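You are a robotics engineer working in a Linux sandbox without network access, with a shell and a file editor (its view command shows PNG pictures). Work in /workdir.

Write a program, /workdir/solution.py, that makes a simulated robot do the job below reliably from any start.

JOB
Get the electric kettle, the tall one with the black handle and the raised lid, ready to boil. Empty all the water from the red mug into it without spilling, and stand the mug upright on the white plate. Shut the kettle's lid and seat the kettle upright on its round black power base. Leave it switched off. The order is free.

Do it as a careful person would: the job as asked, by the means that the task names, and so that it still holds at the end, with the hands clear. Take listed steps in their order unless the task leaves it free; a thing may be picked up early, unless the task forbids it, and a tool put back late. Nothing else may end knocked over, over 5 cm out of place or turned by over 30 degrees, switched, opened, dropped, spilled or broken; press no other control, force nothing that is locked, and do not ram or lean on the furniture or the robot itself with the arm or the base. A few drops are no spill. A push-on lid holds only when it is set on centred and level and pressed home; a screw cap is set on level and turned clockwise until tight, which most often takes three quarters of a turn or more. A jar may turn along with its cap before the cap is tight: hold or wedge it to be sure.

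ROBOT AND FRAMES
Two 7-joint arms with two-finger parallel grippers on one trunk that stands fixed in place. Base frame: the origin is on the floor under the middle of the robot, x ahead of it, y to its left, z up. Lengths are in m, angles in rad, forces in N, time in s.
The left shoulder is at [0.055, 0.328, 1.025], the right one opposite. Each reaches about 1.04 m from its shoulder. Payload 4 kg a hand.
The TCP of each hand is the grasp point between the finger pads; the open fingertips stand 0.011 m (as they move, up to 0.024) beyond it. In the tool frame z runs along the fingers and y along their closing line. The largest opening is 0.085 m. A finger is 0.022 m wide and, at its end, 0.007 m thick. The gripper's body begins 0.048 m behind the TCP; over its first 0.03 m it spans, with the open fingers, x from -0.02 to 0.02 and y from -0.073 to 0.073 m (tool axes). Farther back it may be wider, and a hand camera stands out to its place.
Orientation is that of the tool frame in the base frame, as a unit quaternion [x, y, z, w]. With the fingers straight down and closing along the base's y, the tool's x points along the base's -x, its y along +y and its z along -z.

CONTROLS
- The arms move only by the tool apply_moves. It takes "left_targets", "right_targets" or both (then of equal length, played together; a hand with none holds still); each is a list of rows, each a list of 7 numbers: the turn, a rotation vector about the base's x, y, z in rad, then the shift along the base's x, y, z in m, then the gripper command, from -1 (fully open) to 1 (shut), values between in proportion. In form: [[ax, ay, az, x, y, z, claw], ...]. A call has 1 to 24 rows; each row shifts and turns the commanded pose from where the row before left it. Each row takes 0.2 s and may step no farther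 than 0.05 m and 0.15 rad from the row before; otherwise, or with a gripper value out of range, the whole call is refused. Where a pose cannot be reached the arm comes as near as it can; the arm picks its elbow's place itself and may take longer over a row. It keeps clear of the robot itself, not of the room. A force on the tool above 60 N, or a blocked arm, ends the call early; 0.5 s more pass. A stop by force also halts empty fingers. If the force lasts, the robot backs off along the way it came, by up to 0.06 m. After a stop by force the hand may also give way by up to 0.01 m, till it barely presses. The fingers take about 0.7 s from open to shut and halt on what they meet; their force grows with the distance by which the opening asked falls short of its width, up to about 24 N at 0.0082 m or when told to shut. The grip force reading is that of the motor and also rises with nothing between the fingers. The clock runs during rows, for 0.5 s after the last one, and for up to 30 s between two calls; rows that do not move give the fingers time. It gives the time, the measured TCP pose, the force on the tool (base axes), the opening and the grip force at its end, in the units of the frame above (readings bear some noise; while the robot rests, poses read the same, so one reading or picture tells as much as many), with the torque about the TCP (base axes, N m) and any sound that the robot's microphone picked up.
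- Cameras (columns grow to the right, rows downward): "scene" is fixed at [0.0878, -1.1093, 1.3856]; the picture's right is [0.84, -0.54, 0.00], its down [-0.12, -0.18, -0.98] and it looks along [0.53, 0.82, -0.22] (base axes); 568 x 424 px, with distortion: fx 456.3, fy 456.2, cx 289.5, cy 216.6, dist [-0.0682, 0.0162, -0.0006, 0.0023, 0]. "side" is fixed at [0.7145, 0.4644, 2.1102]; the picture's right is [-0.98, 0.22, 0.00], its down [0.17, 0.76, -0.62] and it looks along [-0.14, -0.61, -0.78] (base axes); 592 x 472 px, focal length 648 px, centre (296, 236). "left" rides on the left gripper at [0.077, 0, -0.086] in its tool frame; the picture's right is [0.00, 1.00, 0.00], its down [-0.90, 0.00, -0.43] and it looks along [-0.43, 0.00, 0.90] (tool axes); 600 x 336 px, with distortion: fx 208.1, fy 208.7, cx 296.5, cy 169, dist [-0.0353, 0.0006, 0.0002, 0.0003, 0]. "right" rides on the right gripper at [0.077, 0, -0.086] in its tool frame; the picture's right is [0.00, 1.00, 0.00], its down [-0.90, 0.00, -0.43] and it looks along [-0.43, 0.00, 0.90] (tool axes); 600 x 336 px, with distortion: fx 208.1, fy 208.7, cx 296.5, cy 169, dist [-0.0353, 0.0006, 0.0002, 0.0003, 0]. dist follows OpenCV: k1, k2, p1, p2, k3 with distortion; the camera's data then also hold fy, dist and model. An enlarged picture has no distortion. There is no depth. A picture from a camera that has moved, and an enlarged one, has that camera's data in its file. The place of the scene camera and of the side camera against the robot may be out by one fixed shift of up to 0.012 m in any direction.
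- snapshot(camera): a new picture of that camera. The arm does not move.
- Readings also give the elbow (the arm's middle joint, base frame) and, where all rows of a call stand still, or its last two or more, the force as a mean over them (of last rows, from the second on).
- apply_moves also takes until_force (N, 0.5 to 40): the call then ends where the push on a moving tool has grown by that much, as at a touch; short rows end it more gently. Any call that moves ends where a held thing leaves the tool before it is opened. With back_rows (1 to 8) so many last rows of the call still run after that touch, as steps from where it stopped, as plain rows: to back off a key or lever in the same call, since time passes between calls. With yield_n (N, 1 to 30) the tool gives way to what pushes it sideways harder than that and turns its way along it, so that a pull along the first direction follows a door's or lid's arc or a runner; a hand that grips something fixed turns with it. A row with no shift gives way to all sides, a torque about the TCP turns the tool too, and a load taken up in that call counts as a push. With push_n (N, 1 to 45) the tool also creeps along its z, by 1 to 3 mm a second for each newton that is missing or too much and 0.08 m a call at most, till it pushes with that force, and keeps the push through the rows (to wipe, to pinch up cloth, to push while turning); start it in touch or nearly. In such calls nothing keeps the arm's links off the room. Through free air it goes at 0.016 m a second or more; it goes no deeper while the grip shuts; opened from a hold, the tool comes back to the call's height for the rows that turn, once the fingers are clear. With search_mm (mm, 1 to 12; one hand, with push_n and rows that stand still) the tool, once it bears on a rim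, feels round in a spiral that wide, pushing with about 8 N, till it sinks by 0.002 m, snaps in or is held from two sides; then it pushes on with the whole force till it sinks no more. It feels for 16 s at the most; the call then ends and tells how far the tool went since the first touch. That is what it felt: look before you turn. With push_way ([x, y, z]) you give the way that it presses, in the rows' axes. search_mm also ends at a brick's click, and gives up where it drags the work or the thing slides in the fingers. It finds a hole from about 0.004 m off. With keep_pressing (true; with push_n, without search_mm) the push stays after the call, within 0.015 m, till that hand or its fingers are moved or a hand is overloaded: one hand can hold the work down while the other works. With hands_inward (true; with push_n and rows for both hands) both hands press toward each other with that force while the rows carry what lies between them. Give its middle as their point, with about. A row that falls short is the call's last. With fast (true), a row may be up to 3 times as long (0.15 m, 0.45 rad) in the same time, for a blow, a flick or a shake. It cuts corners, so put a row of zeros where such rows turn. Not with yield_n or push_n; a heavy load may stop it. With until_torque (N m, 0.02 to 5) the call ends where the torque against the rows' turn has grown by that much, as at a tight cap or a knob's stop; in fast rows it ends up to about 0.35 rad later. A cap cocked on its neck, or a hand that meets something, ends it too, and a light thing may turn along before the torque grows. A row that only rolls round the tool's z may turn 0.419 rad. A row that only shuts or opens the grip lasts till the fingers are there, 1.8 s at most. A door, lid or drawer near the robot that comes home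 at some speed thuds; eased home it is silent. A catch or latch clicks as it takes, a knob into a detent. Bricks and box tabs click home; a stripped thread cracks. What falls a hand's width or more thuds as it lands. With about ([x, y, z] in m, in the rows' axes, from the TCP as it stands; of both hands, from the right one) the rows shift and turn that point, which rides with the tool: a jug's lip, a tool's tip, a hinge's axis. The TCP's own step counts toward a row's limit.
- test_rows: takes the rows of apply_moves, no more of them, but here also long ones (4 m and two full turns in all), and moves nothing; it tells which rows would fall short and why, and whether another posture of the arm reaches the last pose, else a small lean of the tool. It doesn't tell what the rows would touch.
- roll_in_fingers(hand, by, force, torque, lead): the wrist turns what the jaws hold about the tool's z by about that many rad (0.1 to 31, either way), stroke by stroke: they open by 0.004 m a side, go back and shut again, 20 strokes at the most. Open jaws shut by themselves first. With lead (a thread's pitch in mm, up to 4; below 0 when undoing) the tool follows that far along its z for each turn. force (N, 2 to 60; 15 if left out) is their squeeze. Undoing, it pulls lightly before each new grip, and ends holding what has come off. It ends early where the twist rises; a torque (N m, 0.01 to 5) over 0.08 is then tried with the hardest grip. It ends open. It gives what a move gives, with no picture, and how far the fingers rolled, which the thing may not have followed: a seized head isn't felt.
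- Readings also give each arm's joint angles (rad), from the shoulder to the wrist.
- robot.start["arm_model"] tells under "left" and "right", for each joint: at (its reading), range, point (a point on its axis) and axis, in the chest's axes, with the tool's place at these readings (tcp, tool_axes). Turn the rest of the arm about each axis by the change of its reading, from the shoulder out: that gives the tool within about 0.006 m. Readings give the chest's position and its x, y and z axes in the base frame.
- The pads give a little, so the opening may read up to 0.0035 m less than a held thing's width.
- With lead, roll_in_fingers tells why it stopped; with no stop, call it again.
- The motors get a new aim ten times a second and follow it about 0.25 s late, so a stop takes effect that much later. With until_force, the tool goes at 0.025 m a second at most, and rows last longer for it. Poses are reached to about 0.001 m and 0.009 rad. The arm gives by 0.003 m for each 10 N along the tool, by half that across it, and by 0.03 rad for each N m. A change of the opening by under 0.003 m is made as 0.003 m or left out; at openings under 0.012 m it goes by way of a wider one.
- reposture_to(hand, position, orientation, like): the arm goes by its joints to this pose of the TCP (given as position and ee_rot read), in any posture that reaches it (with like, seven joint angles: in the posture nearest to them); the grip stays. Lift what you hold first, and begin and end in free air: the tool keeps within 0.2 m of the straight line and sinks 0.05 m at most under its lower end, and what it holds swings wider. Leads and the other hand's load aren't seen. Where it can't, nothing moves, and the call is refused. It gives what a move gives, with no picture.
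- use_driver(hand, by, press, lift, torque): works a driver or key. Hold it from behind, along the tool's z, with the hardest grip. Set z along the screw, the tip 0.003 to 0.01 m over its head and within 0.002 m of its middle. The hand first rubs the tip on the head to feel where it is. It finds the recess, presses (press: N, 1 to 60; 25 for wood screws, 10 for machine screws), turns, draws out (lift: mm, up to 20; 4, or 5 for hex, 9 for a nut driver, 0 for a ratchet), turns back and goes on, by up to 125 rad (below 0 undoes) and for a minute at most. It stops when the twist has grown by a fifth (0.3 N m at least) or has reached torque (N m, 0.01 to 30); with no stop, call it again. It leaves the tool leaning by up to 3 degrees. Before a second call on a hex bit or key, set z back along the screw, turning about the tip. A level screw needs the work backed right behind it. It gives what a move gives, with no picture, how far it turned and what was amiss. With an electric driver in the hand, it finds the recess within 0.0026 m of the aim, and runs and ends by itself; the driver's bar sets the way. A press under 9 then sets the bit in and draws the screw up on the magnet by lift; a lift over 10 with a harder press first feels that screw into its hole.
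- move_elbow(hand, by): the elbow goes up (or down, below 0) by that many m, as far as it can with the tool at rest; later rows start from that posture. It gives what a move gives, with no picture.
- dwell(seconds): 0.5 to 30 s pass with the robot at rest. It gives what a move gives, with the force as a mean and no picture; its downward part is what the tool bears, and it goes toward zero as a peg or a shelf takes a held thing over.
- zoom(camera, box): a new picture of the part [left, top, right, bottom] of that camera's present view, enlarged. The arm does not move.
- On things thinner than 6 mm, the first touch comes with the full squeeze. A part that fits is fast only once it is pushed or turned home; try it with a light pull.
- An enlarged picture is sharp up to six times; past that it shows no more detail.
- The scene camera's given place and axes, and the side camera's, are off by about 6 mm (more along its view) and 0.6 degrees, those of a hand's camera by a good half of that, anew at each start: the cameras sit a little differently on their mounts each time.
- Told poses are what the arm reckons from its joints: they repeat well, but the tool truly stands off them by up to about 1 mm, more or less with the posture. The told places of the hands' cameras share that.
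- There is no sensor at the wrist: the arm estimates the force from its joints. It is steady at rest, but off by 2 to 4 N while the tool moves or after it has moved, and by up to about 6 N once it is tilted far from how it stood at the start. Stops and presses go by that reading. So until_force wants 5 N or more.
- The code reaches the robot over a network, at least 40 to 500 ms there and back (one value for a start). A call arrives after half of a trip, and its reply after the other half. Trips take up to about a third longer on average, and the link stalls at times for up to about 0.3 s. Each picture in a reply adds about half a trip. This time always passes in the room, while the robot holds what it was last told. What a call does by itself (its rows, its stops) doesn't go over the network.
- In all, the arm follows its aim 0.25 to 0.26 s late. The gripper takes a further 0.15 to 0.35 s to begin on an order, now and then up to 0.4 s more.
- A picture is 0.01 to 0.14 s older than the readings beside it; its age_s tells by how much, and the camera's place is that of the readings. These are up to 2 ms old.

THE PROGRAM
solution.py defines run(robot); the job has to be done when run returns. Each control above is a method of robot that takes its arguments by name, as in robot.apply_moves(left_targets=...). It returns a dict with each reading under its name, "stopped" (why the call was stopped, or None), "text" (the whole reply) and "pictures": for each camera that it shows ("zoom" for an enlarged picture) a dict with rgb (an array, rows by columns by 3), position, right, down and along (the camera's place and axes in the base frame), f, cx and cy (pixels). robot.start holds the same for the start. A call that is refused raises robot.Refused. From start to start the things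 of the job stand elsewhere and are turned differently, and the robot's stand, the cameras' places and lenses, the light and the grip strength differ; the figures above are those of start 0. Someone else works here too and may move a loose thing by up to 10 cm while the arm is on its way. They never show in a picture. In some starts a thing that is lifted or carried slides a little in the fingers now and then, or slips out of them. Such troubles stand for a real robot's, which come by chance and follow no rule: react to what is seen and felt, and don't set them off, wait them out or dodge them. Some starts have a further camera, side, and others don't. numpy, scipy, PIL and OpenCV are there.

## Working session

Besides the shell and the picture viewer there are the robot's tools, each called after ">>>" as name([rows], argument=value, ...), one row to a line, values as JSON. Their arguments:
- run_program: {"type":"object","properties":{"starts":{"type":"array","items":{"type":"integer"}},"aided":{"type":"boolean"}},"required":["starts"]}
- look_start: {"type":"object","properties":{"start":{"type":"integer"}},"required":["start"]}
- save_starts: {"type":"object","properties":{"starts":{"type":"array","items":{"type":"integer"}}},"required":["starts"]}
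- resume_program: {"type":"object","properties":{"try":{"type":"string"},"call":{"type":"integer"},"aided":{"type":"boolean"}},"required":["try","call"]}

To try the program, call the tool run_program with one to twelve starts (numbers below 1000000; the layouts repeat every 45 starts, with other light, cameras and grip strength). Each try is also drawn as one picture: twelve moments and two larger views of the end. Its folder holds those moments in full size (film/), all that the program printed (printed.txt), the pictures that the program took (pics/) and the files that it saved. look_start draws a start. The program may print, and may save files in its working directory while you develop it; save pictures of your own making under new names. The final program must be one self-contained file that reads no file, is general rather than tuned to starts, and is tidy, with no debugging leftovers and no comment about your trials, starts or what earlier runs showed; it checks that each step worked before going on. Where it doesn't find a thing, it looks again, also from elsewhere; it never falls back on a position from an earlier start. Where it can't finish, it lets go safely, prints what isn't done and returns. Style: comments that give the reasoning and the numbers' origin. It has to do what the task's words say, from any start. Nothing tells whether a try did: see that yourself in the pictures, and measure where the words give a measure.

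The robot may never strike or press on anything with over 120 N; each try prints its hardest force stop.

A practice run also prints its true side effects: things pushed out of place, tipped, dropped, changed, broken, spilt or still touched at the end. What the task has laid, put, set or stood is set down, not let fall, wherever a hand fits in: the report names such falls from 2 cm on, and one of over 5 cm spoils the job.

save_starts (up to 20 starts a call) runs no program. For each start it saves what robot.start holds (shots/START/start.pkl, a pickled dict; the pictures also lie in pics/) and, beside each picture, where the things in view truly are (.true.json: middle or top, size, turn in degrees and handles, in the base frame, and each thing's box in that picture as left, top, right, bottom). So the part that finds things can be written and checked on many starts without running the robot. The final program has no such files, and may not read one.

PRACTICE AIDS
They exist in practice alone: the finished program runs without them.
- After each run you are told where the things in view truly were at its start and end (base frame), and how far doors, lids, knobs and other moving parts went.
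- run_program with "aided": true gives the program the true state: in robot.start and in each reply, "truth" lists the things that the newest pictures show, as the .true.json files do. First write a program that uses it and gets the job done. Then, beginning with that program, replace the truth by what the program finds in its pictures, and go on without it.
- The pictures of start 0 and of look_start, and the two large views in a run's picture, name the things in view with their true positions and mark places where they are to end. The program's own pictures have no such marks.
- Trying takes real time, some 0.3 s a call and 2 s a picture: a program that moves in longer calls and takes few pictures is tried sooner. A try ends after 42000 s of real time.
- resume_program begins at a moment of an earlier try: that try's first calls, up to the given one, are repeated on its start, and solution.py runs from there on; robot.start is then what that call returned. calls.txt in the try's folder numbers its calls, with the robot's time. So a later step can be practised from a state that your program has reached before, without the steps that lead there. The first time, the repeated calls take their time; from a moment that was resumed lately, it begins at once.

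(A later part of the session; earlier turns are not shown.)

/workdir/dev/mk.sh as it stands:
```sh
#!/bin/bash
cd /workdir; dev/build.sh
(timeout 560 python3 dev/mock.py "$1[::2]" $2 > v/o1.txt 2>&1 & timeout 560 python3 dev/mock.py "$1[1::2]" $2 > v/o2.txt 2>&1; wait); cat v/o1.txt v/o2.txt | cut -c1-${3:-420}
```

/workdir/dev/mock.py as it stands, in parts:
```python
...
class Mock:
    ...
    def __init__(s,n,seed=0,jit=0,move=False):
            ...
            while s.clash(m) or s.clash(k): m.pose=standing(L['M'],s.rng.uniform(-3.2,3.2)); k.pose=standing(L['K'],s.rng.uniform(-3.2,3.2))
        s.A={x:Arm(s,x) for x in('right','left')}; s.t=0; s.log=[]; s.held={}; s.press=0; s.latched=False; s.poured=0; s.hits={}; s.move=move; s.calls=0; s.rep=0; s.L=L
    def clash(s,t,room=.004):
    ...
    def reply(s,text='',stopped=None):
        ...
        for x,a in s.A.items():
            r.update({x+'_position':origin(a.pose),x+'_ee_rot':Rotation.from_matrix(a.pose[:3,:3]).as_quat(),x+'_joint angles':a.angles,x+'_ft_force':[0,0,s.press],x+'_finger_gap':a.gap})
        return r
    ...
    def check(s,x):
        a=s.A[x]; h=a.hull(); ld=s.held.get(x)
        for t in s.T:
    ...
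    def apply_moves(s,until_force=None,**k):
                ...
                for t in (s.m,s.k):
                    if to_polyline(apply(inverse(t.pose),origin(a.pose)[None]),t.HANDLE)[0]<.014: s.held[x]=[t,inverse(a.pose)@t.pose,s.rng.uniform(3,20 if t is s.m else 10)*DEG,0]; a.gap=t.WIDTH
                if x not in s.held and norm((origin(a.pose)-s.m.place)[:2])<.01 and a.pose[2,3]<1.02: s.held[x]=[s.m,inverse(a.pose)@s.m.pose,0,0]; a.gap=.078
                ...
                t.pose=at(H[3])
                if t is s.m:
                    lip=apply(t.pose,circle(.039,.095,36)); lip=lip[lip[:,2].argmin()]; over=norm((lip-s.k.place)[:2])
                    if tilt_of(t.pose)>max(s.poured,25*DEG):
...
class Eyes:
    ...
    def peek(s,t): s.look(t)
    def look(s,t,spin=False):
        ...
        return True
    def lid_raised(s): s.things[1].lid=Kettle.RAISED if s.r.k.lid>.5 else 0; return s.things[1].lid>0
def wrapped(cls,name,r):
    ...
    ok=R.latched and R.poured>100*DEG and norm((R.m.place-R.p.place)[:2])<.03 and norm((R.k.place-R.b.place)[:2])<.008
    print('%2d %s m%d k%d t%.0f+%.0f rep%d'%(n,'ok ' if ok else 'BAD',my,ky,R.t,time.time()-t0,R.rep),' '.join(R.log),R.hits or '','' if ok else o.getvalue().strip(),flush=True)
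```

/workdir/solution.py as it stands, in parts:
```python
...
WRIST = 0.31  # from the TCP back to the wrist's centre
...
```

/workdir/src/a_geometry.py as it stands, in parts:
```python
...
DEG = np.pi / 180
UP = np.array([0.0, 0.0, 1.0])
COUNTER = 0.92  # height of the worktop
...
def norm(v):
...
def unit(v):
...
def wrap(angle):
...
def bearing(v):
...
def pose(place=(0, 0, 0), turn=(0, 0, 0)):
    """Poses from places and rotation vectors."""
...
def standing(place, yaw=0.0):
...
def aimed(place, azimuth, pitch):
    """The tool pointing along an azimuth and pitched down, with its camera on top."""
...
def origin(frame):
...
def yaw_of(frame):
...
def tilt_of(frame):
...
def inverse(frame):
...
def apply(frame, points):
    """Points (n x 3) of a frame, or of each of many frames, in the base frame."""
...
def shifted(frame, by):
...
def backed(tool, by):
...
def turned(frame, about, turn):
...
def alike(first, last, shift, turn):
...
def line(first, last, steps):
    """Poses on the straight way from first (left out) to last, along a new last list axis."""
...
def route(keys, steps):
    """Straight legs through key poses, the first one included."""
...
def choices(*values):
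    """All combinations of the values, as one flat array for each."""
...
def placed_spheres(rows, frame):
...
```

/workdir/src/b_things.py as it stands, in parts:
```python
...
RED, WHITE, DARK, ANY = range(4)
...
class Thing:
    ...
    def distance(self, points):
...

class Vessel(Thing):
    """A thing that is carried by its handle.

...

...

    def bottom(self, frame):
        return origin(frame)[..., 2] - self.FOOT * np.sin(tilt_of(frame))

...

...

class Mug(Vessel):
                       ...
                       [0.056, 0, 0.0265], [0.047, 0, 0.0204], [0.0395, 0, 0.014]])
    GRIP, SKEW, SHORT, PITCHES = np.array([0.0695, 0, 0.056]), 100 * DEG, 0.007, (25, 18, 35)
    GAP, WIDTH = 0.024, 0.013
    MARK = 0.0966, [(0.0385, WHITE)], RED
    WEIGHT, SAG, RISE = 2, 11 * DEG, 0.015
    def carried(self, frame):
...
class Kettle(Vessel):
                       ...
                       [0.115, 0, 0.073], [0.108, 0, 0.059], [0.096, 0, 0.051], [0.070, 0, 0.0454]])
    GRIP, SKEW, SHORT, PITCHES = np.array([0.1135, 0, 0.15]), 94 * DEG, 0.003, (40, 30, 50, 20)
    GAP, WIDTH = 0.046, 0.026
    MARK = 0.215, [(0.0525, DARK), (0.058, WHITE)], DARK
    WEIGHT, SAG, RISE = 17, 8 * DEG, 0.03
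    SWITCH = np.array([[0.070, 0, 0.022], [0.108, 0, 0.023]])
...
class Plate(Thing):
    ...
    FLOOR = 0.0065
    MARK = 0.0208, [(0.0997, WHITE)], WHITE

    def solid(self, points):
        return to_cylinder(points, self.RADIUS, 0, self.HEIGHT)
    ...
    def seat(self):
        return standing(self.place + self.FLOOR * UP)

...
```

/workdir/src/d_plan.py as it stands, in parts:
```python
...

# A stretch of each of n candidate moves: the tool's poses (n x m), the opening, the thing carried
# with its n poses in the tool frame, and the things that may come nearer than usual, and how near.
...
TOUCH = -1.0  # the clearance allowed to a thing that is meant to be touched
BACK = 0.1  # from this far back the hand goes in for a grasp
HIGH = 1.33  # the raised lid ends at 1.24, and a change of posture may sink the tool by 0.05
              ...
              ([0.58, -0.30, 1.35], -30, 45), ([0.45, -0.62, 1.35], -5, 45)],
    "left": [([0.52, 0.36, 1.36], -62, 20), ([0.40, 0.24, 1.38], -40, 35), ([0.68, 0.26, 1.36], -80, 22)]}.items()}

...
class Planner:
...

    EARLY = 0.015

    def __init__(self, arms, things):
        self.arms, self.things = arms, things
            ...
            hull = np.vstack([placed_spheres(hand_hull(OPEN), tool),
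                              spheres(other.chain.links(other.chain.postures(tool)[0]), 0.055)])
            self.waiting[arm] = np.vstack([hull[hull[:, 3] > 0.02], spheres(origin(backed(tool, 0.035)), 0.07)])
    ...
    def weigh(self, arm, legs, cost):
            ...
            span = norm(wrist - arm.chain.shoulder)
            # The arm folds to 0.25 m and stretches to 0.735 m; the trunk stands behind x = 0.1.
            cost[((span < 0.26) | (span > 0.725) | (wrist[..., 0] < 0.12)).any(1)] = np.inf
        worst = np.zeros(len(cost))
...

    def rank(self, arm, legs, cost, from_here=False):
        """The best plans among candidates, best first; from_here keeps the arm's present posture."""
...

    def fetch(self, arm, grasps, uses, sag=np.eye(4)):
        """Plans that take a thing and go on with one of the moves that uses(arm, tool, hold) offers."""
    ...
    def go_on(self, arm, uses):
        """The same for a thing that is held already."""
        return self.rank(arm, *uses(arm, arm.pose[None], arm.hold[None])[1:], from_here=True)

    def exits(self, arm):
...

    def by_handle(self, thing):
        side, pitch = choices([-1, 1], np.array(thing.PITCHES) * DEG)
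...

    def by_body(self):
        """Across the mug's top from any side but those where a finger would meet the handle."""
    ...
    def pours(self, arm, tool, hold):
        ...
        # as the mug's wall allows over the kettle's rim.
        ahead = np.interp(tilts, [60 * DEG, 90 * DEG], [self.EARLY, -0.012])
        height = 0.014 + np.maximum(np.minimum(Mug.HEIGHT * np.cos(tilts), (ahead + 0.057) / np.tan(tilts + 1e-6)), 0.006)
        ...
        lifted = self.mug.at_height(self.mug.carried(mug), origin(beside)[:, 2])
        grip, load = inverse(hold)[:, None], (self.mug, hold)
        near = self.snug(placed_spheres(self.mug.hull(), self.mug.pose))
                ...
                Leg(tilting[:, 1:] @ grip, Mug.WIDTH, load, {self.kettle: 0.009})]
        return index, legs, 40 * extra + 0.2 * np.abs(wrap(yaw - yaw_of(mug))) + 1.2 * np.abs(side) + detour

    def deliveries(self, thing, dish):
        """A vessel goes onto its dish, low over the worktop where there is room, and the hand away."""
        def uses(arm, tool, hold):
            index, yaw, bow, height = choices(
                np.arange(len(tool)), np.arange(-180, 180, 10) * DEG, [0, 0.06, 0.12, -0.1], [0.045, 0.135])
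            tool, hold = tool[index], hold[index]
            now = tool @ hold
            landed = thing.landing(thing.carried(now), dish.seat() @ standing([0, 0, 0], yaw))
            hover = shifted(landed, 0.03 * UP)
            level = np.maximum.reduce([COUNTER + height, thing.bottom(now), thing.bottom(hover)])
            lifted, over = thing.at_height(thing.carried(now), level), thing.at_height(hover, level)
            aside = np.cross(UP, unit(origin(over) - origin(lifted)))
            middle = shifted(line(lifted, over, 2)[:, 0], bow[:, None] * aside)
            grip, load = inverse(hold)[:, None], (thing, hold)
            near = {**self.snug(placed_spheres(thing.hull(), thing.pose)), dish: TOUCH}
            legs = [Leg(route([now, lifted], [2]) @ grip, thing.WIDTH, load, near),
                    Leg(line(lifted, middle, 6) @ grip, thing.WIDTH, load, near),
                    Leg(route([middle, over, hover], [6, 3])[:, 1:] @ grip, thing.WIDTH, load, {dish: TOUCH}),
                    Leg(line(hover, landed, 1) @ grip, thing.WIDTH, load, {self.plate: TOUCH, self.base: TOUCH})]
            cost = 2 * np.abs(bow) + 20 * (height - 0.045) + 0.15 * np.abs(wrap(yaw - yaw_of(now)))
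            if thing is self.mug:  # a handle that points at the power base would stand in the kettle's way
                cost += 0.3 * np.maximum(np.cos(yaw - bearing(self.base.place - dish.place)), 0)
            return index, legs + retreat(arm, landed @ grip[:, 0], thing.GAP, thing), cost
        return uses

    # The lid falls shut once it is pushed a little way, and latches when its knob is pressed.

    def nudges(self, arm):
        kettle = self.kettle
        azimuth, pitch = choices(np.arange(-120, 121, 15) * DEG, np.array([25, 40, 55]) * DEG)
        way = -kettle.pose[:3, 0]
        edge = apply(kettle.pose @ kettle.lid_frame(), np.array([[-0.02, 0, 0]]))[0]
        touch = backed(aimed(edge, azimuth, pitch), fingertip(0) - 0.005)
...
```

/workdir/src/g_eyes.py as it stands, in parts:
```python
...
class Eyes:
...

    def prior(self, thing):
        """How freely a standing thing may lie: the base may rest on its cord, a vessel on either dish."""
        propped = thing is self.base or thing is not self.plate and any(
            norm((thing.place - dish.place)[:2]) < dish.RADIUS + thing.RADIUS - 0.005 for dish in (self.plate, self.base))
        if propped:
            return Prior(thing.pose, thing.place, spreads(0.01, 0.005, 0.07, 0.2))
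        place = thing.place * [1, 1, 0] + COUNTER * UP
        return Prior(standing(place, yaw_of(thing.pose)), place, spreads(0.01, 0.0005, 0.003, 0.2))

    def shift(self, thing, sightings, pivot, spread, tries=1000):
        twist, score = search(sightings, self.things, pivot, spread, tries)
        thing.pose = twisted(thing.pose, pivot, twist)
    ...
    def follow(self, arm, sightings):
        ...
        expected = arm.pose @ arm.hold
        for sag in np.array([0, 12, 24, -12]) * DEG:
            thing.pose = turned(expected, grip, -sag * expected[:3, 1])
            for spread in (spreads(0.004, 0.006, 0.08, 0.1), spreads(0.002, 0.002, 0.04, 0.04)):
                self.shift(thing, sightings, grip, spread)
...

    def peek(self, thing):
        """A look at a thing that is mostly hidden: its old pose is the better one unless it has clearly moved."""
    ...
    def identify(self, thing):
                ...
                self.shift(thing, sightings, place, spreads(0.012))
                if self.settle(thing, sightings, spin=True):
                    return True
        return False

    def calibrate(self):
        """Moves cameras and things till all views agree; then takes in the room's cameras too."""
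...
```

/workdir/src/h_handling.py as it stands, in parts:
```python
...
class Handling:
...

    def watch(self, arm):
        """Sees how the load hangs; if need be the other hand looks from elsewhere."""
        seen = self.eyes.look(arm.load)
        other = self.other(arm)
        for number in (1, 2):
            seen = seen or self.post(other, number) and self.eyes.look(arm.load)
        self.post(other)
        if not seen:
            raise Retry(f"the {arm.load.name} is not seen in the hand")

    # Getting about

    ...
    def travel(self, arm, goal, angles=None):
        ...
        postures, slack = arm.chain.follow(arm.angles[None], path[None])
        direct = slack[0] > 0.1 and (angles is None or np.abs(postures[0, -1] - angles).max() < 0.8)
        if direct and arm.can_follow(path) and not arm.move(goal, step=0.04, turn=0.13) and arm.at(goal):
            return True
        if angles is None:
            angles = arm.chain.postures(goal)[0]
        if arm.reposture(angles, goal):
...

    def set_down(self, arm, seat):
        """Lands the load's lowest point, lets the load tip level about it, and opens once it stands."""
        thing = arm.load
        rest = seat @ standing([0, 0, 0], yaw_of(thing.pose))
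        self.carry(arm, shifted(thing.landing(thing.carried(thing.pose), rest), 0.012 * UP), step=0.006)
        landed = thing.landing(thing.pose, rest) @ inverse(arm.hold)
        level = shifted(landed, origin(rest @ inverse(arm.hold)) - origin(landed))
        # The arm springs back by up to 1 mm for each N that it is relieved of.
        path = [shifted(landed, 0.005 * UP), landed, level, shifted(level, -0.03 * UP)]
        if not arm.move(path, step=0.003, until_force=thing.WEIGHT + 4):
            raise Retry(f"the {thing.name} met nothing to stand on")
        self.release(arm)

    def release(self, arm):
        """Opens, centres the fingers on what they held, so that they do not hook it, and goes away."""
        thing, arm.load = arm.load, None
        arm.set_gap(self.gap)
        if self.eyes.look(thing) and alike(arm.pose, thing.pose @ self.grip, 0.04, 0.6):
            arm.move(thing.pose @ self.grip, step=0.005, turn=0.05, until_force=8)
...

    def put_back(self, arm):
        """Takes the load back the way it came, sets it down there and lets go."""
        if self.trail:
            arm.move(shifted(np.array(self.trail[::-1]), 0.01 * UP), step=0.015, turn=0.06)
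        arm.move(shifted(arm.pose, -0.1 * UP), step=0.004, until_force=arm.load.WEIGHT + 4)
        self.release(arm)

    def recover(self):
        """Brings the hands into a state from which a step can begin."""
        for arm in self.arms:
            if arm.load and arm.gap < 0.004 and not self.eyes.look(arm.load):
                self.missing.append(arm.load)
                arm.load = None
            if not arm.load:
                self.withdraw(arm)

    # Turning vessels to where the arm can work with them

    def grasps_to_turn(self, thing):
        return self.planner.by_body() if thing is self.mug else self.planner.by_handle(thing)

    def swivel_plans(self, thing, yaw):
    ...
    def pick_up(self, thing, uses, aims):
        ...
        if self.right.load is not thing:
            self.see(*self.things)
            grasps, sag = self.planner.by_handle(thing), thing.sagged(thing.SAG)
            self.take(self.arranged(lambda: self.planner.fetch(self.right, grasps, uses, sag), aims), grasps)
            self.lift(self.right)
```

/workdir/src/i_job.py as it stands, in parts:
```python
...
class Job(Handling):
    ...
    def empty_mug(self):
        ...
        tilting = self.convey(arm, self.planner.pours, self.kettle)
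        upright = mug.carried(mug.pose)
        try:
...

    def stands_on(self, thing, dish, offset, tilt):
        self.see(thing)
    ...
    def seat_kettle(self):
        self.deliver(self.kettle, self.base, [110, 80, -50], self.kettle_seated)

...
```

```bash
cd /workdir && python3 - <<'E'
def sub(p,pairs):
    s=open(p).read()
    for a,b in pairs:
        if isinstance(a,tuple):
            i=s.index(a[0]); j=s.index(a[1],i) if a[1] else len(s); s=s[:i]+b+s[j:]
        else:
            assert s.count(a)==1,(p,a,s.count(a)); s=s.replace(a,b)
    open(p,'w').write(s)
open('dev/sub.py','w').write('''def sub(p,pairs):
    s=open(p).read()
    for a,b in pairs:
        if isinstance(a,tuple):
            i=s.index(a[0]); j=s.index(a[1],i) if a[1] else len(s); s=s[:i]+b+s[j:]
        else:
            assert s.count(a)==1,(p,a,s.count(a)); s=s.replace(a,b)
    open(p,'w').write(s)
''')
sub('src/b_things.py',[
(('class Vessel(Thing):','    def bottom(self'),'''# A handle's bar is gripped at a place, with the TCP a little short of it. The hand comes at a skew to
# either side of the handle's direction, at one of the pitches (the first is best), and is rolled so
# that the inner finger is the upper one (all in degrees). The fingers go in opened to gap and shut to width.
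Grip = namedtuple("Grip", "place short skew pitches roll gap width")


class Vessel(Thing):
    """A thing that is carried by its handle.

    FOOT is the radius that it stands on. It weighs WEIGHT (N) when it is set down, sags by about SAG
    in the fingers, and is lifted by RISE at a time, which lets it tip by no more than 10 degrees.
    """

    def sagged(self):
        """Its pose in its own former frame after it has sagged about the grip."""
        return turned(np.eye(4), self.GRIP.place, [0, -self.SAG, 0])

'''),
(('    GRIP, SKEW, SHORT, PITCHES = np.array([0.0695','    MARK = 0.0966'),'''    GRIP = Grip([0.0695, 0, 0.056], 0.007, 100, [25, 18, 35], 0, 0.024, 0.013)
'''),
(('    GRIP, SKEW, SHORT, PITCHES = np.array([0.1135','    MARK = 0.215'),'''    # Rolled fingers meet the round bar one above the other, like a fork, and so bear the kettle's
    # leverage. They are kept flat and high in the loop, where it could not slide far down or off them.
    GRIP = Grip([0.113, 0, 0.157], -0.002, 94, [8, 14, 22], 25, 0.055, 0.038)
    GRIP_TO_TURN = Grip([0.1135, 0, 0.15], 0.003, 94, [40, 30, 50, 20], 0, 0.046, 0.026)
'''),
('WEIGHT, SAG, RISE = 17, 8 * DEG, 0.03','WEIGHT, SAG, RISE = 17, 4 * DEG, 0.03'),
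('''    MARK = 0.0208, [(0.0997, WHITE)], WHITE
''','''    MARK = 0.0208, [(0.0997, WHITE)], WHITE
    spot = np.zeros(3)  # where the mug is to stand, from the middle
'''),
('standing(self.place + self.FLOOR * UP)','standing(self.place + self.spot + self.FLOOR * UP)'),
])
sub('src/d_plan.py',[
(('# A stretch of each','Plan = '),'''# A stretch of each of n candidate moves: the tool's poses (n x m), the opening, the thing held with its
# n poses in the tool frame, the things that may come nearer than usual and how near, the weight borne.
Leg = namedtuple("Leg", "path gap load near weight", defaults=(None, {}, 0))
'''),
('BACK = 0.1 ','BACK = 0.08 '),
('([0.68, 0.26, 1.36], -80, 22)','([0.60, 0.30, 1.33], -75, 18)'),
('    EARLY = 0.015\n\n',''),
('other.chain.links(other.chain.postures(tool)[0])','other.chain.links(other.chain.easiest(tool))'),
(('    def rank(self','    def fetch('),'''    def openings(self, arm, tools, swings):
        """Postures in which to begin at n poses: for each, the pose's number, its angles and its cost.

        A straight move from the present posture is the cheapest; others take a move by the joints.
        """
        postures, slack = arm.chain.follow(np.tile(arm.angles, (len(tools), 1)), line(arm.pose, tools, 12))
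        direct = np.flatnonzero(slack > 0.1)
        index, swing, bend = choices(np.arange(len(tools)), np.array(swings) * DEG, [1, -1])
        return (np.r_[direct, index], np.vstack([postures[direct, -1], arm.chain.postures(tools[index], swing, bend)]),
                np.r_[0 * direct, 0.3 + 0.2 * np.abs(swing)])

    def burden(self, arm, legs, postures):
        """The cost of the arm's postures along the legs: what its links meet, and what its shoulder bears."""
        links = arm.chain.links(postures)
        cost = self.judge(arm, links, 0.055, {leg.load[0]: TOUCH for leg in legs if leg.load})
        # An elbow that hangs out to the side sweeps over what stands beside the robot.
        cost += np.interp(links[..., 4, 2].min(1), [1.05, 1.13, 1.3], [30, 1, 0])
        strain = np.zeros(len(cost))
        for leg, angles in zip(legs, np.split(postures, np.cumsum([leg.path.shape[1] for leg in legs]), 1)):
            if leg.weight:
                centres = origin(leg.path @ leg.load[1][:, None])
                strain = np.maximum(strain, arm.chain.strain(angles, leg.weight, centres).max(1))
        return np.where(strain > STRONGEST, np.inf, cost + 0.3 * np.maximum(strain - STRONGEST + 4, 0))

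    def rank(self, arm, legs, cost, from_here=False):
        """The best plans among candidates, best first; from_here keeps the arm's present posture."""
        cost = self.weigh(arm, legs, cost)
        order = np.argsort(cost)[:np.isfinite(cost).sum()]
        # With the elbow swung aside, the shoulder's bearing takes part of a heavy load off its motor.
        swings = [0, 30, -30, 55, -55] if any(leg.weight > 10 for leg in legs) else [0, 30, -30]
        found, size = [], 200 if from_here else 40
        for picked in [order[first:first + size] for first in range(0, len(order), size)][:8]:
            if len(found) >= 6 and cost[picked[0]] > found[0].cost - 0.3:
                break
            paths = np.concatenate([leg.path[picked] for leg in legs], 1)
            if from_here:
                index, seeds, added = np.arange(len(picked)), np.tile(arm.angles, (len(picked), 1)), np.zeros(len(picked))
            else:
                index, seeds, added = self.openings(arm, paths[:, 0], swings)
            postures, slack = arm.chain.follow(seeds, paths[index])
            good = slack > (0 if from_here else 0.1)
            if good.any():
                picked, postures = picked[index[good]], postures[good]
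                totals = cost[picked] + added[good] + 3 * np.maximum(0.5 - slack[good], 0)
                totals += self.burden(arm, spread(legs, picked), postures)
                found += [Plan(total, arm, [leg.path[i] for leg in legs], angles[0], legs[0].gap)
                          for total, i, angles in zip(totals, picked, postures) if np.isfinite(total)]
                found.sort(key=lambda plan: plan.cost)
        return found

'''),
(('    def by_handle(self','    def by_body'),'''    def by_handle(self, thing, grip):
        side, pitch = choices([-1, 1], np.array(grip.pitches) * DEG)
        tool = backed(aimed(grip.place, side * grip.skew * DEG, pitch), grip.short) @ standing([0, 0, 0], side * grip.roll * DEG)
        return Grasps(thing, inverse(tool), 2 * np.abs(pitch - grip.pitches[0] * DEG), grip.gap, grip.width)

'''),
('[self.EARLY, -0.012]','[0.01, -0.012]'),
(('        grip, load = inverse(hold)[:, None], (self.mug, hold)','        return index, legs, 40'),'''        grip, load, width = inverse(hold)[:, None], (self.mug, hold), Mug.GRIP.width
        near = self.snug(placed_spheres(self.mug.hull(), self.mug.pose))
        last_look = np.concatenate([line(beside, tilting[:, 0], 2), tilting[:, 1:3]], 1)
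        legs = [Leg(route([mug, lifted], [4]) @ grip, width, load, {self.kettle: 0.005, **near}),
                Leg(line(lifted, beside, 7) @ grip, width, load),
                Leg(last_look @ grip, width, load, {self.kettle: 0.009}),
                Leg(tilting[:, 3:] @ grip, width, load, {self.kettle: 0.009})]
'''),
(('    def deliveries(self','    # The lid falls shut'),'''    def deliveries(self, thing, dish):
        """A vessel goes onto its dish, low over the worktop where there is room, and the hand away.

        The last look is taken a little short of the dish. If the shoulder then yields at full reach,
        the dish takes the last few newtons off it.
        """
        def uses(arm, tool, hold):
            index, yaw, bow, height = choices(
                np.arange(len(tool)), np.arange(-180, 180, 10) * DEG, [0, 0.06, 0.12, -0.1], [0.04, 0.135])
            tool, hold = tool[index], hold[index]
            now, reach = tool @ hold, (dish.place - arm.chain.shoulder) * [1, 1, 0]
            landed = thing.landing(thing.carried(now), dish.seat() @ standing([0, 0, 0], yaw))
            hover = shifted(landed, 0.03 * (UP - unit(reach)))
            level = np.maximum.reduce([COUNTER + height, thing.bottom(now), thing.bottom(hover)])
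            lifted, over = thing.at_height(thing.carried(now), level), thing.at_height(hover, level)
            aside = np.cross(UP, unit(origin(over) - origin(lifted)))
            middle = shifted(line(lifted, over, 2)[:, 0], bow[:, None] * aside)
            grip, load, width, weight = inverse(hold)[:, None], (thing, hold), thing.GRIP.width, thing.WEIGHT
            near = {**self.snug(placed_spheres(thing.hull(), thing.pose)), dish: TOUCH}
            legs = [Leg(route([now, lifted], [2]) @ grip, width, load, near, weight),
                    Leg(line(lifted, middle, 6) @ grip, width, load, near, weight),
                    Leg(route([middle, over, hover], [6, 3])[:, 1:] @ grip, width, load, {dish: TOUCH}, weight),
                    Leg(line(hover, landed, 1) @ grip, width, load, {self.plate: TOUCH, self.base: TOUCH})]
            cost = 2 * np.abs(bow) + 20 * (height - 0.04) + 0.15 * np.abs(wrap(yaw - yaw_of(now)))
            if thing is self.mug:  # a handle that points at the power base would stand in the kettle's way
                cost += 0.3 * np.maximum(np.cos(yaw - bearing(self.base.place - dish.place)), 0)
            else:  # a handle at 130 degrees to the line of reach keeps the arm's own weight farthest in
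                cost += 12 * max(norm(reach) - 0.72, 0) * np.abs(np.abs(wrap(yaw - bearing(reach))) - 130 * DEG)
            return index, legs + retreat(arm, landed @ grip[:, 0], thing.GRIP.gap, thing), cost
        return uses

'''),
])
sub('src/g_eyes.py',[
(('    def prior(self, thing)','    def shift('),'''    def prior(self, thing):
        """How freely a standing thing may lie: the base may rest on its cord, a vessel on either dish."""
        yaw = 1e-4 if thing.HANDLE is None else 0.2
        propped = thing is self.base or thing is not self.plate and any(
            norm((thing.place - dish.place)[:2]) < dish.RADIUS + thing.RADIUS - 0.005 for dish in (self.plate, self.base))
        if propped:
            return Prior(thing.pose, thing.place, spreads(0.01, 0.005, 0.07, yaw))
        place = thing.place * [1, 1, 0] + COUNTER * UP
        return Prior(standing(place, yaw_of(thing.pose)), place, spreads(0.01, 0.0005, 0.003, yaw))

'''),
('''        for sag in np.array([0, 12, 24, -12]) * DEG:
            thing.pose = turned(expected, grip, -sag * expected[:3, 1])
''','''        for sag, swivel in np.array([[0, 0], [12, 0], [24, 0], [-12, 0], [6, 22], [6, -22]]) * DEG:
            thing.pose = turned(expected, grip, expected[:3, :3] @ [0, -sag, swivel])
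'''),
(('    def peek(self','    def lid_raised'),'''    def peek(self, dish):
        """A look at a dish that is mostly hidden: what shows of its rim tells its place, but not its tilt."""
        before, sightings = dish.pose, self.close_ups(dish, self.trusted(), 0.035)
        if sightings:
            self.shift(dish, sightings, dish.place, spreads(0.004))
            prior = Prior(before, origin(before), spreads(0.005))
            if agreement(refine(sightings, self.things, {dish: prior})[0])[0] < self.SURE - 0.07:
                dish.pose = before
                self.look(dish)

    def clear_spot(self, sightings):
        """Where on the plate's flat floor the mug stands clear of anything dark, such as a cord."""
        x, y = np.mgrid[-24:25, -24:25] * CELL
        floor = np.stack([x, y, 0 * x], -1)
        shades = [view.colours(self.plate.place + floor + (Plate.FLOOR + 0.003) * UP).mean(2) for view, _ in sightings]
        dark = floor[np.median([shade / np.percentile(shade, 80) for shade in shades], 0) < 0.4]
        spots = floor[norm(floor) < 0.03]
        room = cdist(spots, dark).min(1, initial=Mug.FOOT + 0.006)
        return spots[np.argmax(room - 0.1 * norm(spots))]

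'''),
('''                if self.settle(thing, sightings, spin=True):
                    return True
''','''                if self.settle(thing, sightings, spin=True):
                    if thing is self.plate:
                        thing.spot = self.clear_spot(sightings)
                    return True
'''),
])
sub('src/h_handling.py',[
(('    def watch(self','    # Getting about'),'''    def watch(self, arm):
        """Sees how the load hangs, if need be from elsewhere; one that cannot be seen is put down."""
        load, other = arm.load, self.other(arm)
        seen = self.eyes.look(load) or self.post(other, 1) and self.eyes.look(load)
        self.post(other)
        if not seen:
            self.put_back(arm)
            raise Retry(f"the {load.name} is not seen in the hand")

'''),
('''        direct = slack[0] > 0.1 and (angles is None or np.abs(postures[0, -1] - angles).max() < 0.8)
''','''        high = arm.chain.links(postures[0])[:, 4, 2].min() > 1.13
        direct = slack[0] > 0.1 and high and (angles is None or np.abs(postures[0, -1] - angles).max() < 0.3)
'''),
('arm.chain.postures(goal)[0]','arm.chain.easiest(goal)'),
(('    def set_down(self','    def release('),'''    def set_down(self, arm, seat):
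        """Lands the load's lowest point, lets the load tip level about it, and opens once it stands."""
        thing, hanging = arm.load, arm.force[2]
        rest = seat @ standing([0, 0, 0], yaw_of(thing.pose))
        arm.move(shifted(thing.landing(thing.carried(thing.pose), rest), 0.015 * UP) @ inverse(arm.hold), step=0.006)
        self.watch(arm)
        landed = thing.landing(thing.pose, rest) @ inverse(arm.hold)
        level = shifted(landed, origin(rest @ inverse(arm.hold)) - origin(landed))
        # The arm springs back by up to 1 mm for each N that it is relieved of.
        path = [shifted(landed, 0.005 * UP), landed, level, shifted(level, -0.035 * UP)]
        if not arm.move(path, step=0.003, until_force=thing.WEIGHT + 4):
            raise Retry(f"the {thing.name} met nothing to stand on")
        for _ in range(4):  # after such a stop the hand gives way, and so takes up part of the weight again
            if arm.force[2] < hanging + thing.WEIGHT - 5:
                arm.move(shifted(arm.pose, -0.003 * UP))
        self.release(arm)

'''),
('if self.eyes.look(thing) and alike(arm.pose','if self.eyes.look(thing, spin=True) and alike(arm.pose'),
(('    def put_back(self','    # Turning vessels'),'''    def put_back(self, arm):
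        """Takes the load back the way it came, sets it down there and lets go."""
        if arm.gap > 0.004:
            if self.trail:
                arm.move(shifted(np.array(self.trail[::-1]), 0.01 * UP), step=0.015, turn=0.06)
            arm.move(shifted(arm.pose, -0.07 * UP), step=0.004, until_force=arm.load.WEIGHT + 4)
        self.release(arm)

    def recover(self):
        """Brings the hands into a state from which a step can begin."""
        for arm in self.arms:
            load = arm.load
            # Fingers that have shut have lost their load, unless its handle still hangs on them.
            if load and arm.gap < 0.004 and not (self.eyes.look(load) and load.bottom(load.pose) > COUNTER + 0.025):
                self.release(arm)
            if not arm.load:
                self.withdraw(arm)

'''),
('else self.planner.by_handle(thing)\n','else self.planner.by_handle(thing, thing.GRIP_TO_TURN)\n'),
('''            self.see(*self.things)
            grasps, sag = self.planner.by_handle(thing), thing.sagged(thing.SAG)
''','''            self.see(*self.things, spin=True)
            grasps, sag = self.planner.by_handle(thing, thing.GRIP), thing.sagged()
'''),
])
sub('src/i_job.py',[
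(('        upright = mug.carried(mug.pose)','    def stands_on'),'''        way_back = [*tilting[-2::-1], mug.pose, mug.carried(mug.pose)]
        try:
            # One brisk move: water that runs slowly clings to the mug's wall and drips off its foot.
            self.carry(arm, tilting, step=0.05, turn=0.08)
            if tilt_of(mug.pose) < POUR - 4 * DEG:  # the mug has sagged in the fingers
                self.carry(arm, tilting[-1])
            arm.rest(1.5)
            if tilt_of(mug.pose) < POUR - 8 * DEG:
                raise Retry("the mug was not tipped far enough")
        finally:
            if arm.load:
                arm.move([frame @ inverse(arm.hold) for frame in way_back if tilt_of(frame) <= tilt_of(mug.pose)],
                         step=0.02, turn=0.09)

'''),
('[110, 80, -50], self.kettle_seated','[140, -70], self.kettle_seated'),
])
sub('dev/mock.py',[('a.gap=t.WIDTH','a.gap=t.GRIP.width if t is s.m or abs((a.pose[:3,1])[2])>.25 else .026'),
("s.rng.uniform(3,20 if t is s.m else 10)*DEG","s.rng.uniform(2,20 if t is s.m else 7)*DEG"),
("                if t is s.m:\n","                if t is s.k and t.bottom(t.pose)>s.floor(t)+.005: s.tq=max(s.tq,a.chain.strain(a.angles[None],17,apply(t.pose,np.array([[.01,0,.08]])))[0])\n                if t is s.m:\n"),
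("s.rep=0;","s.rep=0; s.tq=0; s.ez=2;"),
("        a=s.A[x]; h=a.hull();","        a=s.A[x]; s.ez=min(s.ez,a.chain.links(a.angles)[4,2]); h=a.hull();"),
("rep%d'%(n,","rep%d d%.2f tq%.1f ez%.2f'%(n,"),("time.time()-t0,R.rep)","time.time()-t0,R.rep,norm((R.b.place-R.A['right'].chain.shoulder)[:2]),R.tq,R.ez)"),
])
E
dev/mk.sh "range(45)"
```

```text
 0 ok  m126 k-170 t378+56 rep5 d0.80 tq30.8 ez1.31 r:ket -170>109 r:mug 126>-49 c1.6 c0.6 c0.2 c1.1 {'floor@set_down': -15} 
 2 ok  m-28 k153 t305+9 rep4 d0.68 tq28.3 ez1.29 c1.4 c0.7 c0.2 c4.2 {'floor@set_down': -15} 
 4 ok  m-84 k23 t369+27 rep4 d0.73 tq31.7 ez1.17 r:mug -84>-50 c2.0 c1.1 c0.5 l:ket 23>0 c1.4 {'floor@set_down': -15} 
 6 ok  m-6 k19 t380+34 rep4 d0.76 tq26.5 ez1.30 r:mug -6>-50 c2.3 c1.2 c0.2 l:ket 19>139 c2.4 {'floor@set_down': -14} 
 8 ok  m-138 k5 t348+47 rep5 d0.86 tq36.0 ez1.19 r:mug -138>-49 c5.0 c2.0 c0.7 c4.8 {'floor@set_down': -15} 
10 ok  m25 k13 t380+24 rep3 d0.75 tq31.7 ez1.25 r:mug 25>-50 c1.5 c2.4 c0.2 l:ket 13>139 c1.6 {'floor@set_down': -15} 
12 ok  m15 k159 t336+28 rep4 d0.77 tq28.2 ez1.32 r:mug 15>-49 c1.8 c0.6 c0.2 c1.5 {'floor@set_down': -14} 
14 ok  m147 k159 t326+26 rep3 d0.90 tq36.9 ez1.21 r:mug 147>-49 c1.3 c0.6 c0.2 c3.8 {'floor@set_down': -14} 
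16 ok  m108 k124 t326+27 rep3 d0.76 tq29.4 ez1.32 r:mug 108>-49 c1.7 c0.9 c0.2 c2.4 {'floor@set_down': -15} 
18 ok  m49 k9 t364+24 rep3 d0.78 tq31.2 ez1.08 r:mug 49>-49 c2.4 l:ket 9>109 c1.0 c0.4 c0.9 {'floor@set_down': -15} 
20 ok  m70 k-7 t291+9 rep2 d0.71 tq28.6 ez1.25 c1.2 c1.5 c0.2 c1.2 {'floor@set_down': -15} 
22 ok  m78 k78 t341+14 rep4 d0.84 tq35.0 ez1.20 r:mug 78>-49 c1.0 c0.8 c0.2 c2.4 {'floor@set_down': -15} 
24 ok  m103 k29 t391+24 rep5 d0.79 tq30.9 ez1.29 r:mug 103>-49 c1.4 c1.1 c0.2 l:ket 29>140 c3.0 {'floor@set_down': -15} 
26 ok  m42 k-87 t388+43 rep5 d0.73 tq29.6 ez1.27 c3.3 RETRY(no way found to carry it on) r:ket -87>-29 c2.3 c1.2 c0.2 c1.0 {'floor@set_down': -17} 
28 ok  m19 k74 t336+19 rep4 d0.86 tq36.3 ez1.15 r:mug 19>-50 c0.8 c0.6 c0.3 c3.2 {'floor@set_down': -15} 
30 ok  m-99 k-9 t325+14 rep4 d0.83 tq35.0 ez1.22 c2.9 r:ket -9>-89 c0.5 c0.4 c1.7 {'floor@set_down': -15} 
32 ok  m-89 k-174 t320+17 rep3 d0.75 tq26.6 ez1.29 r:mug -89>-40 c2.1 c0.6 c0.4 c0.8 {'floor@set_down': -15} 
34 ok  m-15 k138 t332+14 rep3 d0.88 tq35.4 ez1.23 l:mug -15>-49 c1.3 c0.7 c0.4 c2.3 {'floor@set_down': -15} 
36 ok  m131 k-119 t339+23 rep4 d0.78 tq32.2 ez1.28 r:ket -119>-30 c2.5 c1.2 c0.4 c2.5 {'floor@set_down': -15} 
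38 ok  m-174 k-101 t373+50 rep3 d0.66 tq22.1 ez1.29 l:ket -101>-180 r:mug -174>-49 c1.8 c0.5 c0.2 c0.5 {'floor@set_down': -15} 
40 ok  m-82 k-24 t342+9 rep4 d0.83 tq33.5 ez1.22 r:mug -82>-180 c1.5 c1.3 c0.2 c1.6 {'floor@set_down': -14} 
 1 ok  m-165 k-167 t319+41 rep3 d0.65 tq20.4 ez1.31 r:mug -165>-50 c2.5 c0.6 c0.2 c1.0 {'floor@set_down': -15} 
 3 ok  m-19 k162 t305+20 rep4 d0.71 tq30.7 ez1.29 c2.7 c0.6 c0.2 c0.9 {'floor@set_down': -15} 
 5 ok  m-86 k80 t323+21 rep3 d0.88 tq35.6 ez1.20 r:mug -86>-50 c0.6 c1.4 c0.2 c3.0 {'floor@set_down': -15} 
 7 ok  m-141 k73 t324+40 rep2 d0.67 tq29.3 ez1.31 r:mug -141>-49 c2.5 c1.4 c0.2 c0.0 {'floor@set_down': -15} 
 9 ok  m3 k-105 t380+64 rep6 d0.74 tq32.0 ez1.35 l:ket -105>-180 r:mug 3>-50 c2.1 c0.5 c0.2 c0.5 {'floor@set_down': -15} 
11 ok  m-121 k113 t332+21 rep4 d0.77 tq30.7 ez1.30 r:mug -121>-50 c1.0 c1.0 c0.2 c0.7 {'floor@set_down': -14} 
13 ok  m-95 k-94 t366+41 rep4 d0.65 tq27.2 ez1.22 r:ket -94>-9 r:mug -95>-180 c2.5 c1.3 c0.2 c1.2 {'floor@set_down': -14} 
15 ok  m89 k123 t329+38 rep3 d0.70 tq27.5 ez1.27 r:mug 89>-49 c2.1 c0.9 c0.2 c1.1 {'floor@set_down': -15} 
17 ok  m-62 k140 t293+19 rep3 d0.80 tq29.0 ez1.29 c2.5 c0.8 c0.2 c1.8 {'floor@set_down': -15} 
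19 ok  m-5 k-45 t335+35 rep3 d0.87 tq34.1 ez1.23 r:mug -5>-179 c2.9 c0.8 c0.2 c1.5 {'floor@set_down': -15} 
21 ok  m175 k-83 t327+29 rep3 d0.88 tq35.5 ez1.23 r:ket -83>-29 c3.2 c1.1 c0.2 c1.7 {'floor@set_down': -14} 
23 ok  m129 k-106 t436+61 rep5 d0.75 tq31.4 ez1.25 r:ket -106>-30 c4.2 RETRY(no way found to carry it on) c6.2 RETRY(the arm fell short) FALL mug 0.003 8 RETRY(no way found to carry it on) c3.7 c1.1 c0.2 c0.9 {'floor@set_down': -14} 
25 ok  m88 k-88 t343+19 rep3 d0.74 tq31.1 ez1.35 c2.4 RETRY(no way found to carry it on) c1.5 c0.4 c0.2 c1.7 {'floor@set_down': -15} 
27 ok  m102 k172 t331+23 rep4 d0.67 tq27.9 ez1.35 r:mug 102>-49 c2.0 c0.6 c0.2 c0.8 {'floor@set_down': -15} 
29 ok  m65 k-15 t299+17 rep5 d0.76 tq32.1 ez1.29 c2.3 c1.4 c0.2 c1.1 {'floor@set_down': -14} 
31 ok  m-13 k-96 t371+35 rep4 d0.84 tq34.1 ez1.23 l:ket -96>-170 l:mug -13>-49 c2.4 c0.3 c0.4 c1.3 {'floor@set_down': -14} 
```

```bash
cd /workdir && python3 - <<'E'
exec(open('dev/sub.py').read())
sub('dev/mock.py',[("x+'_ft_force':[0,0,s.press]","x+'_ft_force':[0,0,s.press-(s.held[x][0].WEIGHT if x in s.held and s.held[x][0].bottom(s.held[x][0].pose)>s.floor(s.held[x][0])+.001 else 0)]")])
E
cat > v/why.py <<'E'
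import sys
src=open('/workdir/dev/mock.py').read().split("if __name__=='__main__':")[0]; exec(src)
_rank=Planner.rank
def rank(s,arm,legs,cost,from_here=False):
    out=_rank(s,arm,legs,cost,from_here)
    if from_here and arm.load:
        c=s.weigh(arm,legs,cost); ok=np.flatnonzero(np.isfinite(c))
        per=[np.isfinite(s.weigh(arm,[l],cost)).sum() for l in legs]
        paths=np.concatenate([l.path[ok] for l in legs],1)
        po,sl=arm.chain.follow(np.tile(arm.angles,(len(ok),1)),paths) if len(ok) else (np.zeros((0,1,7)),np.zeros(0))
        print('go_on',arm.load.name,'n',len(cost),per,'geom',len(ok),'min %.1f'%c.min(),'followed',(sl>0).sum(),'plans',len(out),out and '%.1f'%out[0].cost,'q',arm.angles.round(1),'hold sag',file=sys.stderr)
    return out
Planner.rank=rank
for n in eval(sys.argv[1]):
    R=Mock(n,0); R.stage=''; j=Job(R)
    for a in j.arms: a.move(raised(a,a.pose),step=.04)
    j.attempt(j.empty_mug); print(n,R.log)
E
(python3 v/why.py "[23]" > v/o1.txt 2>&1 & python3 v/why.py "[25,26]" > v/o2.txt 2>&1; wait); cat v/o1.txt v/o2.txt
```

```text
go_on mug n 720 [np.int64(0), np.int64(233), np.int64(222), np.int64(108)] geom 0 min inf followed 0 plans 0 [] q [-0.6  0.2 -0.1  2.5 -1.9  0.7  2.8] hold sag
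go_on mug n 720 [np.int64(0), np.int64(234), np.int64(220), np.int64(100)] geom 0 min inf followed 0 plans 0 [] q [-1.1  0.2 -0.9  2.5  0.7 -0.6  0.2] hold sag
go_on mug n 720 [np.int64(720), np.int64(206), np.int64(220), np.int64(108)] geom 46 min 0.8 followed 44 plans 44 2.8 q [-0.4  0.3 -0.1  2.3 -1.9  0.6  2.6] hold sag
23 ['r:ket -106>-30', 'c4.2', 'RETRY(no way found to carry it on)', 'c6.2', 'RETRY(the arm fell short)', 'FALL mug 0.003 8', 'RETRY(no way found to carry it on)', 'c3.7']
go_on mug n 720 [np.int64(720), np.int64(220), np.int64(161), np.int64(78)] geom 29 min 1.0 followed 20 plans 20 1.8 q [ 1.2  0.6 -0.1  1.7  1.2  1.2 -2.1] hold sag
go_on mug n 720 [np.int64(0), np.int64(66), np.int64(162), np.int64(86)] geom 0 min inf followed 0 plans 0 [] q [ 1.2  0.9  0.7  1.4  0.6  1.3 -1.8] hold sag
go_on mug n 720 [np.int64(720), np.int64(197), np.int64(249), np.int64(128)] geom 92 min 1.0 followed 69 plans 59 1.3 q [ 1.2  0.9  0.7  1.5  0.6  1.3 -1.9] hold sag
25 ['c2.4']
26 ['c3.3', 'RETRY(no way found to carry it on)', 'r:ket -87>-29', 'c2.3']
```

```bash
cd /workdir && python3 - <<'E'
s=open('v/why.py').read()
s=s.replace("    return out\nPlanner.rank","""        if per[0]==0:
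            l=legs[0]; P=l.path[0]; h=hand_hull(l.gap); w=origin(backed(P,WRIST))
            print('  span',norm(w-arm.chain.shoulder),'wx',w[:,0],'near',{t.name:v for t,v in l.near.items()},[(t.name,(t.distance(apply(P,h[:,:3]))-h[:,3]).min(1)) for t in s.things[1:]],'other',(cdist(apply(P,h[:,:3]).reshape(-1,3),s.waiting[arm][:,:3])-s.waiting[arm][:,3]).min(),file=sys.stderr)
    return out\nPlanner.rank""")
open('v/why.py','w').write(s)
E
(python3 v/why.py "[23]" > v/o1.txt 2>&1 & python3 v/why.py "[26]" > v/o2.txt 2>&1; wait); cat v/o1.txt v/o2.txt
```

```text
go_on mug n 720 [np.int64(0), np.int64(233), np.int64(222), np.int64(108)] geom 0 min inf followed 0 plans 0 [] q [-0.6  0.2 -0.1  2.5 -1.9  0.7  2.8] hold sag
  span [0.25  0.283 0.321 0.363 0.408] wx [0.249 0.248 0.248 0.247 0.246] near {'kettle': 0.005, 'mug': np.float64(-0.014499999999999992)} [('kettle', array([0.246, 0.248, 0.253, 0.257, 0.254])), ('plate', array([0.196, 0.219, 0.247, 0.282, 0.322])), ('power base', array([0.236, 0.252, 0.276, 0.307, 0.344]))] other 0.6377392076231789
go_on mug n 720 [np.int64(0), np.int64(234), np.int64(220), np.int64(100)] geom 0 min inf followed 0 plans 0 [] q [-1.1  0.2 -0.9  2.5  0.7 -0.6  0.2] hold sag
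  span [0.233 0.268 0.308 0.352 0.397] wx [0.24  0.243 0.246 0.25  0.253] near {'kettle': 0.005, 'mug': np.float64(-0.014499999999999985)} [('kettle', array([0.236, 0.239, 0.243, 0.243, 0.24 ])), ('plate', array([0.204, 0.223, 0.25 , 0.282, 0.318])), ('power base', array([0.226, 0.243, 0.268, 0.297, 0.331]))] other 0.6288711872427879
go_on mug n 720 [np.int64(720), np.int64(206), np.int64(220), np.int64(108)] geom 46 min 0.8 followed 44 plans 44 2.8 q [-0.4  0.3 -0.1  2.3 -1.9  0.6  2.6] hold sag
23 ['r:ket -106>-30', 'c4.2', 'RETRY(no way found to carry it on)', 'c6.2', 'RETRY(the arm fell short)', 'FALL mug 0.003 8', 'RETRY(no way found to carry it on)', 'c3.7']
go_on mug n 720 [np.int64(0), np.int64(66), np.int64(162), np.int64(86)] geom 0 min inf followed 0 plans 0 [] q [ 1.2  0.9  0.7  1.4  0.6  1.3 -1.8] hold sag
  span [0.557 0.568 0.583 0.603 0.626] wx [0.423 0.423 0.423 0.423 0.423] near {'kettle': 0.005, 'mug': np.float64(-0.014499999999999947)} [('kettle', array([0.003, 0.004, 0.006, 0.01 , 0.029])), ('plate', array([0.203, 0.221, 0.249, 0.284, 0.324])), ('power base', array([0.334, 0.346, 0.364, 0.388, 0.417]))] other 0.2453184397093528
go_on mug n 720 [np.int64(720), np.int64(197), np.int64(249), np.int64(128)] geom 92 min 1.0 followed 69 plans 59 1.3 q [ 1.2  0.9  0.7  1.5  0.6  1.3 -1.9] hold sag
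26 ['c3.3', 'RETRY(no way found to carry it on)', 'r:ket -87>-29', 'c2.3']
```

```bash
cd /workdir && python3 - <<'E'
exec(open('dev/sub.py').read())
sub('src/d_plan.py',[
('(span < 0.26)','(span < 0.24)'),('The arm folds to 0.25 m','The arm folds to 0.24 m'),
('''        return self.rank(arm, *uses(arm, arm.pose[None], arm.hold[None])[1:], from_here=True)
''','''        _, (first, *legs), cost = uses(arm, arm.pose[None], arm.hold[None])
        snug = self.snug(placed_spheres(hand_hull(arm.gap), arm.pose))
        near = {**first.near, **{thing: min(room, first.near.get(thing, ROOM)) for thing, room in snug.items()}}
        return self.rank(arm, [first._replace(near=near), *legs], cost, from_here=True)
'''),
('Leg(route([mug, lifted], [4]) @ grip','Leg(route([mug, self.mug.carried(mug), lifted], [1, 4]) @ grip'),
('Leg(route([now, lifted], [2]) @ grip','Leg(route([now, thing.carried(now), lifted], [1, 2]) @ grip'),
])
E
dev/mk.sh "[23,25,26,33,35,39,41,43,42,44,18,8]"
```

```text
23 ok  m129 k-106 t365+33 rep2 d0.75 tq25.3 ez1.25 l:ket -106>-180 r:mug 129>-50 c3.8 c0.5 c0.2 c0.6  
26 ok  m42 k-87 t409+23 rep7 d0.73 tq29.5 ez1.27 c3.4 RETRY(no way found to carry it on) r:mug 42>-50 c2.0 c0.4 c0.5 c1.6  
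35 ok  m34 k88 t323+16 rep4 d0.79 tq32.3 ez1.33 r:mug 34>-50 c1.6 c1.2 c0.2 c0.8  
41 ok  m19 k-180 t363+32 rep4 d0.88 tq36.4 ez1.28 r:ket -180>109 r:mug 19>-50 c1.9 c0.8 c0.4 c2.1  
42 ok  m-162 k39 t296+22 rep4 d0.74 tq29.1 ez1.16 c3.9 c0.8 c0.2 c4.2  
18 ok  m49 k9 t359+14 rep3 d0.78 tq31.2 ez1.08 r:mug 49>-49 c2.5 l:ket 9>109 c1.0 c0.4 c0.9  
25 ok  m88 k-88 t337+14 rep3 d0.74 tq31.1 ez1.35 c2.4 RETRY(no way found to carry it on) c1.5 c0.4 c0.2 c1.7  
33 ok  m50 k-173 t323+24 rep2 d0.76 tq28.2 ez1.29 r:mug 50>-50 c3.2 c0.6 c0.2 c0.7  
39 ok  m-89 k-89 t365+40 rep4 d0.70 tq30.4 ez1.11 r:ket -89>-10 r:mug -89>-50 c7.4 c1.4 c0.2 c1.5  
43 ok  m8 k166 t317+17 rep4 d0.81 tq31.3 ez1.31 r:mug 8>-49 c1.8 c0.6 c0.2 c1.3  
44 ok  m-89 k46 t374+13 rep5 d0.76 tq25.8 ez1.16 r:mug -89>-50 c1.5 c0.9 c0.2 l:ket 46>140 c1.9  
 8 ok  m-138 k5 t342+26 rep5 d0.86 tq36.0 ez1.19 r:mug -138>-49 c5.2 c2.0 c0.7 c4.8  
```

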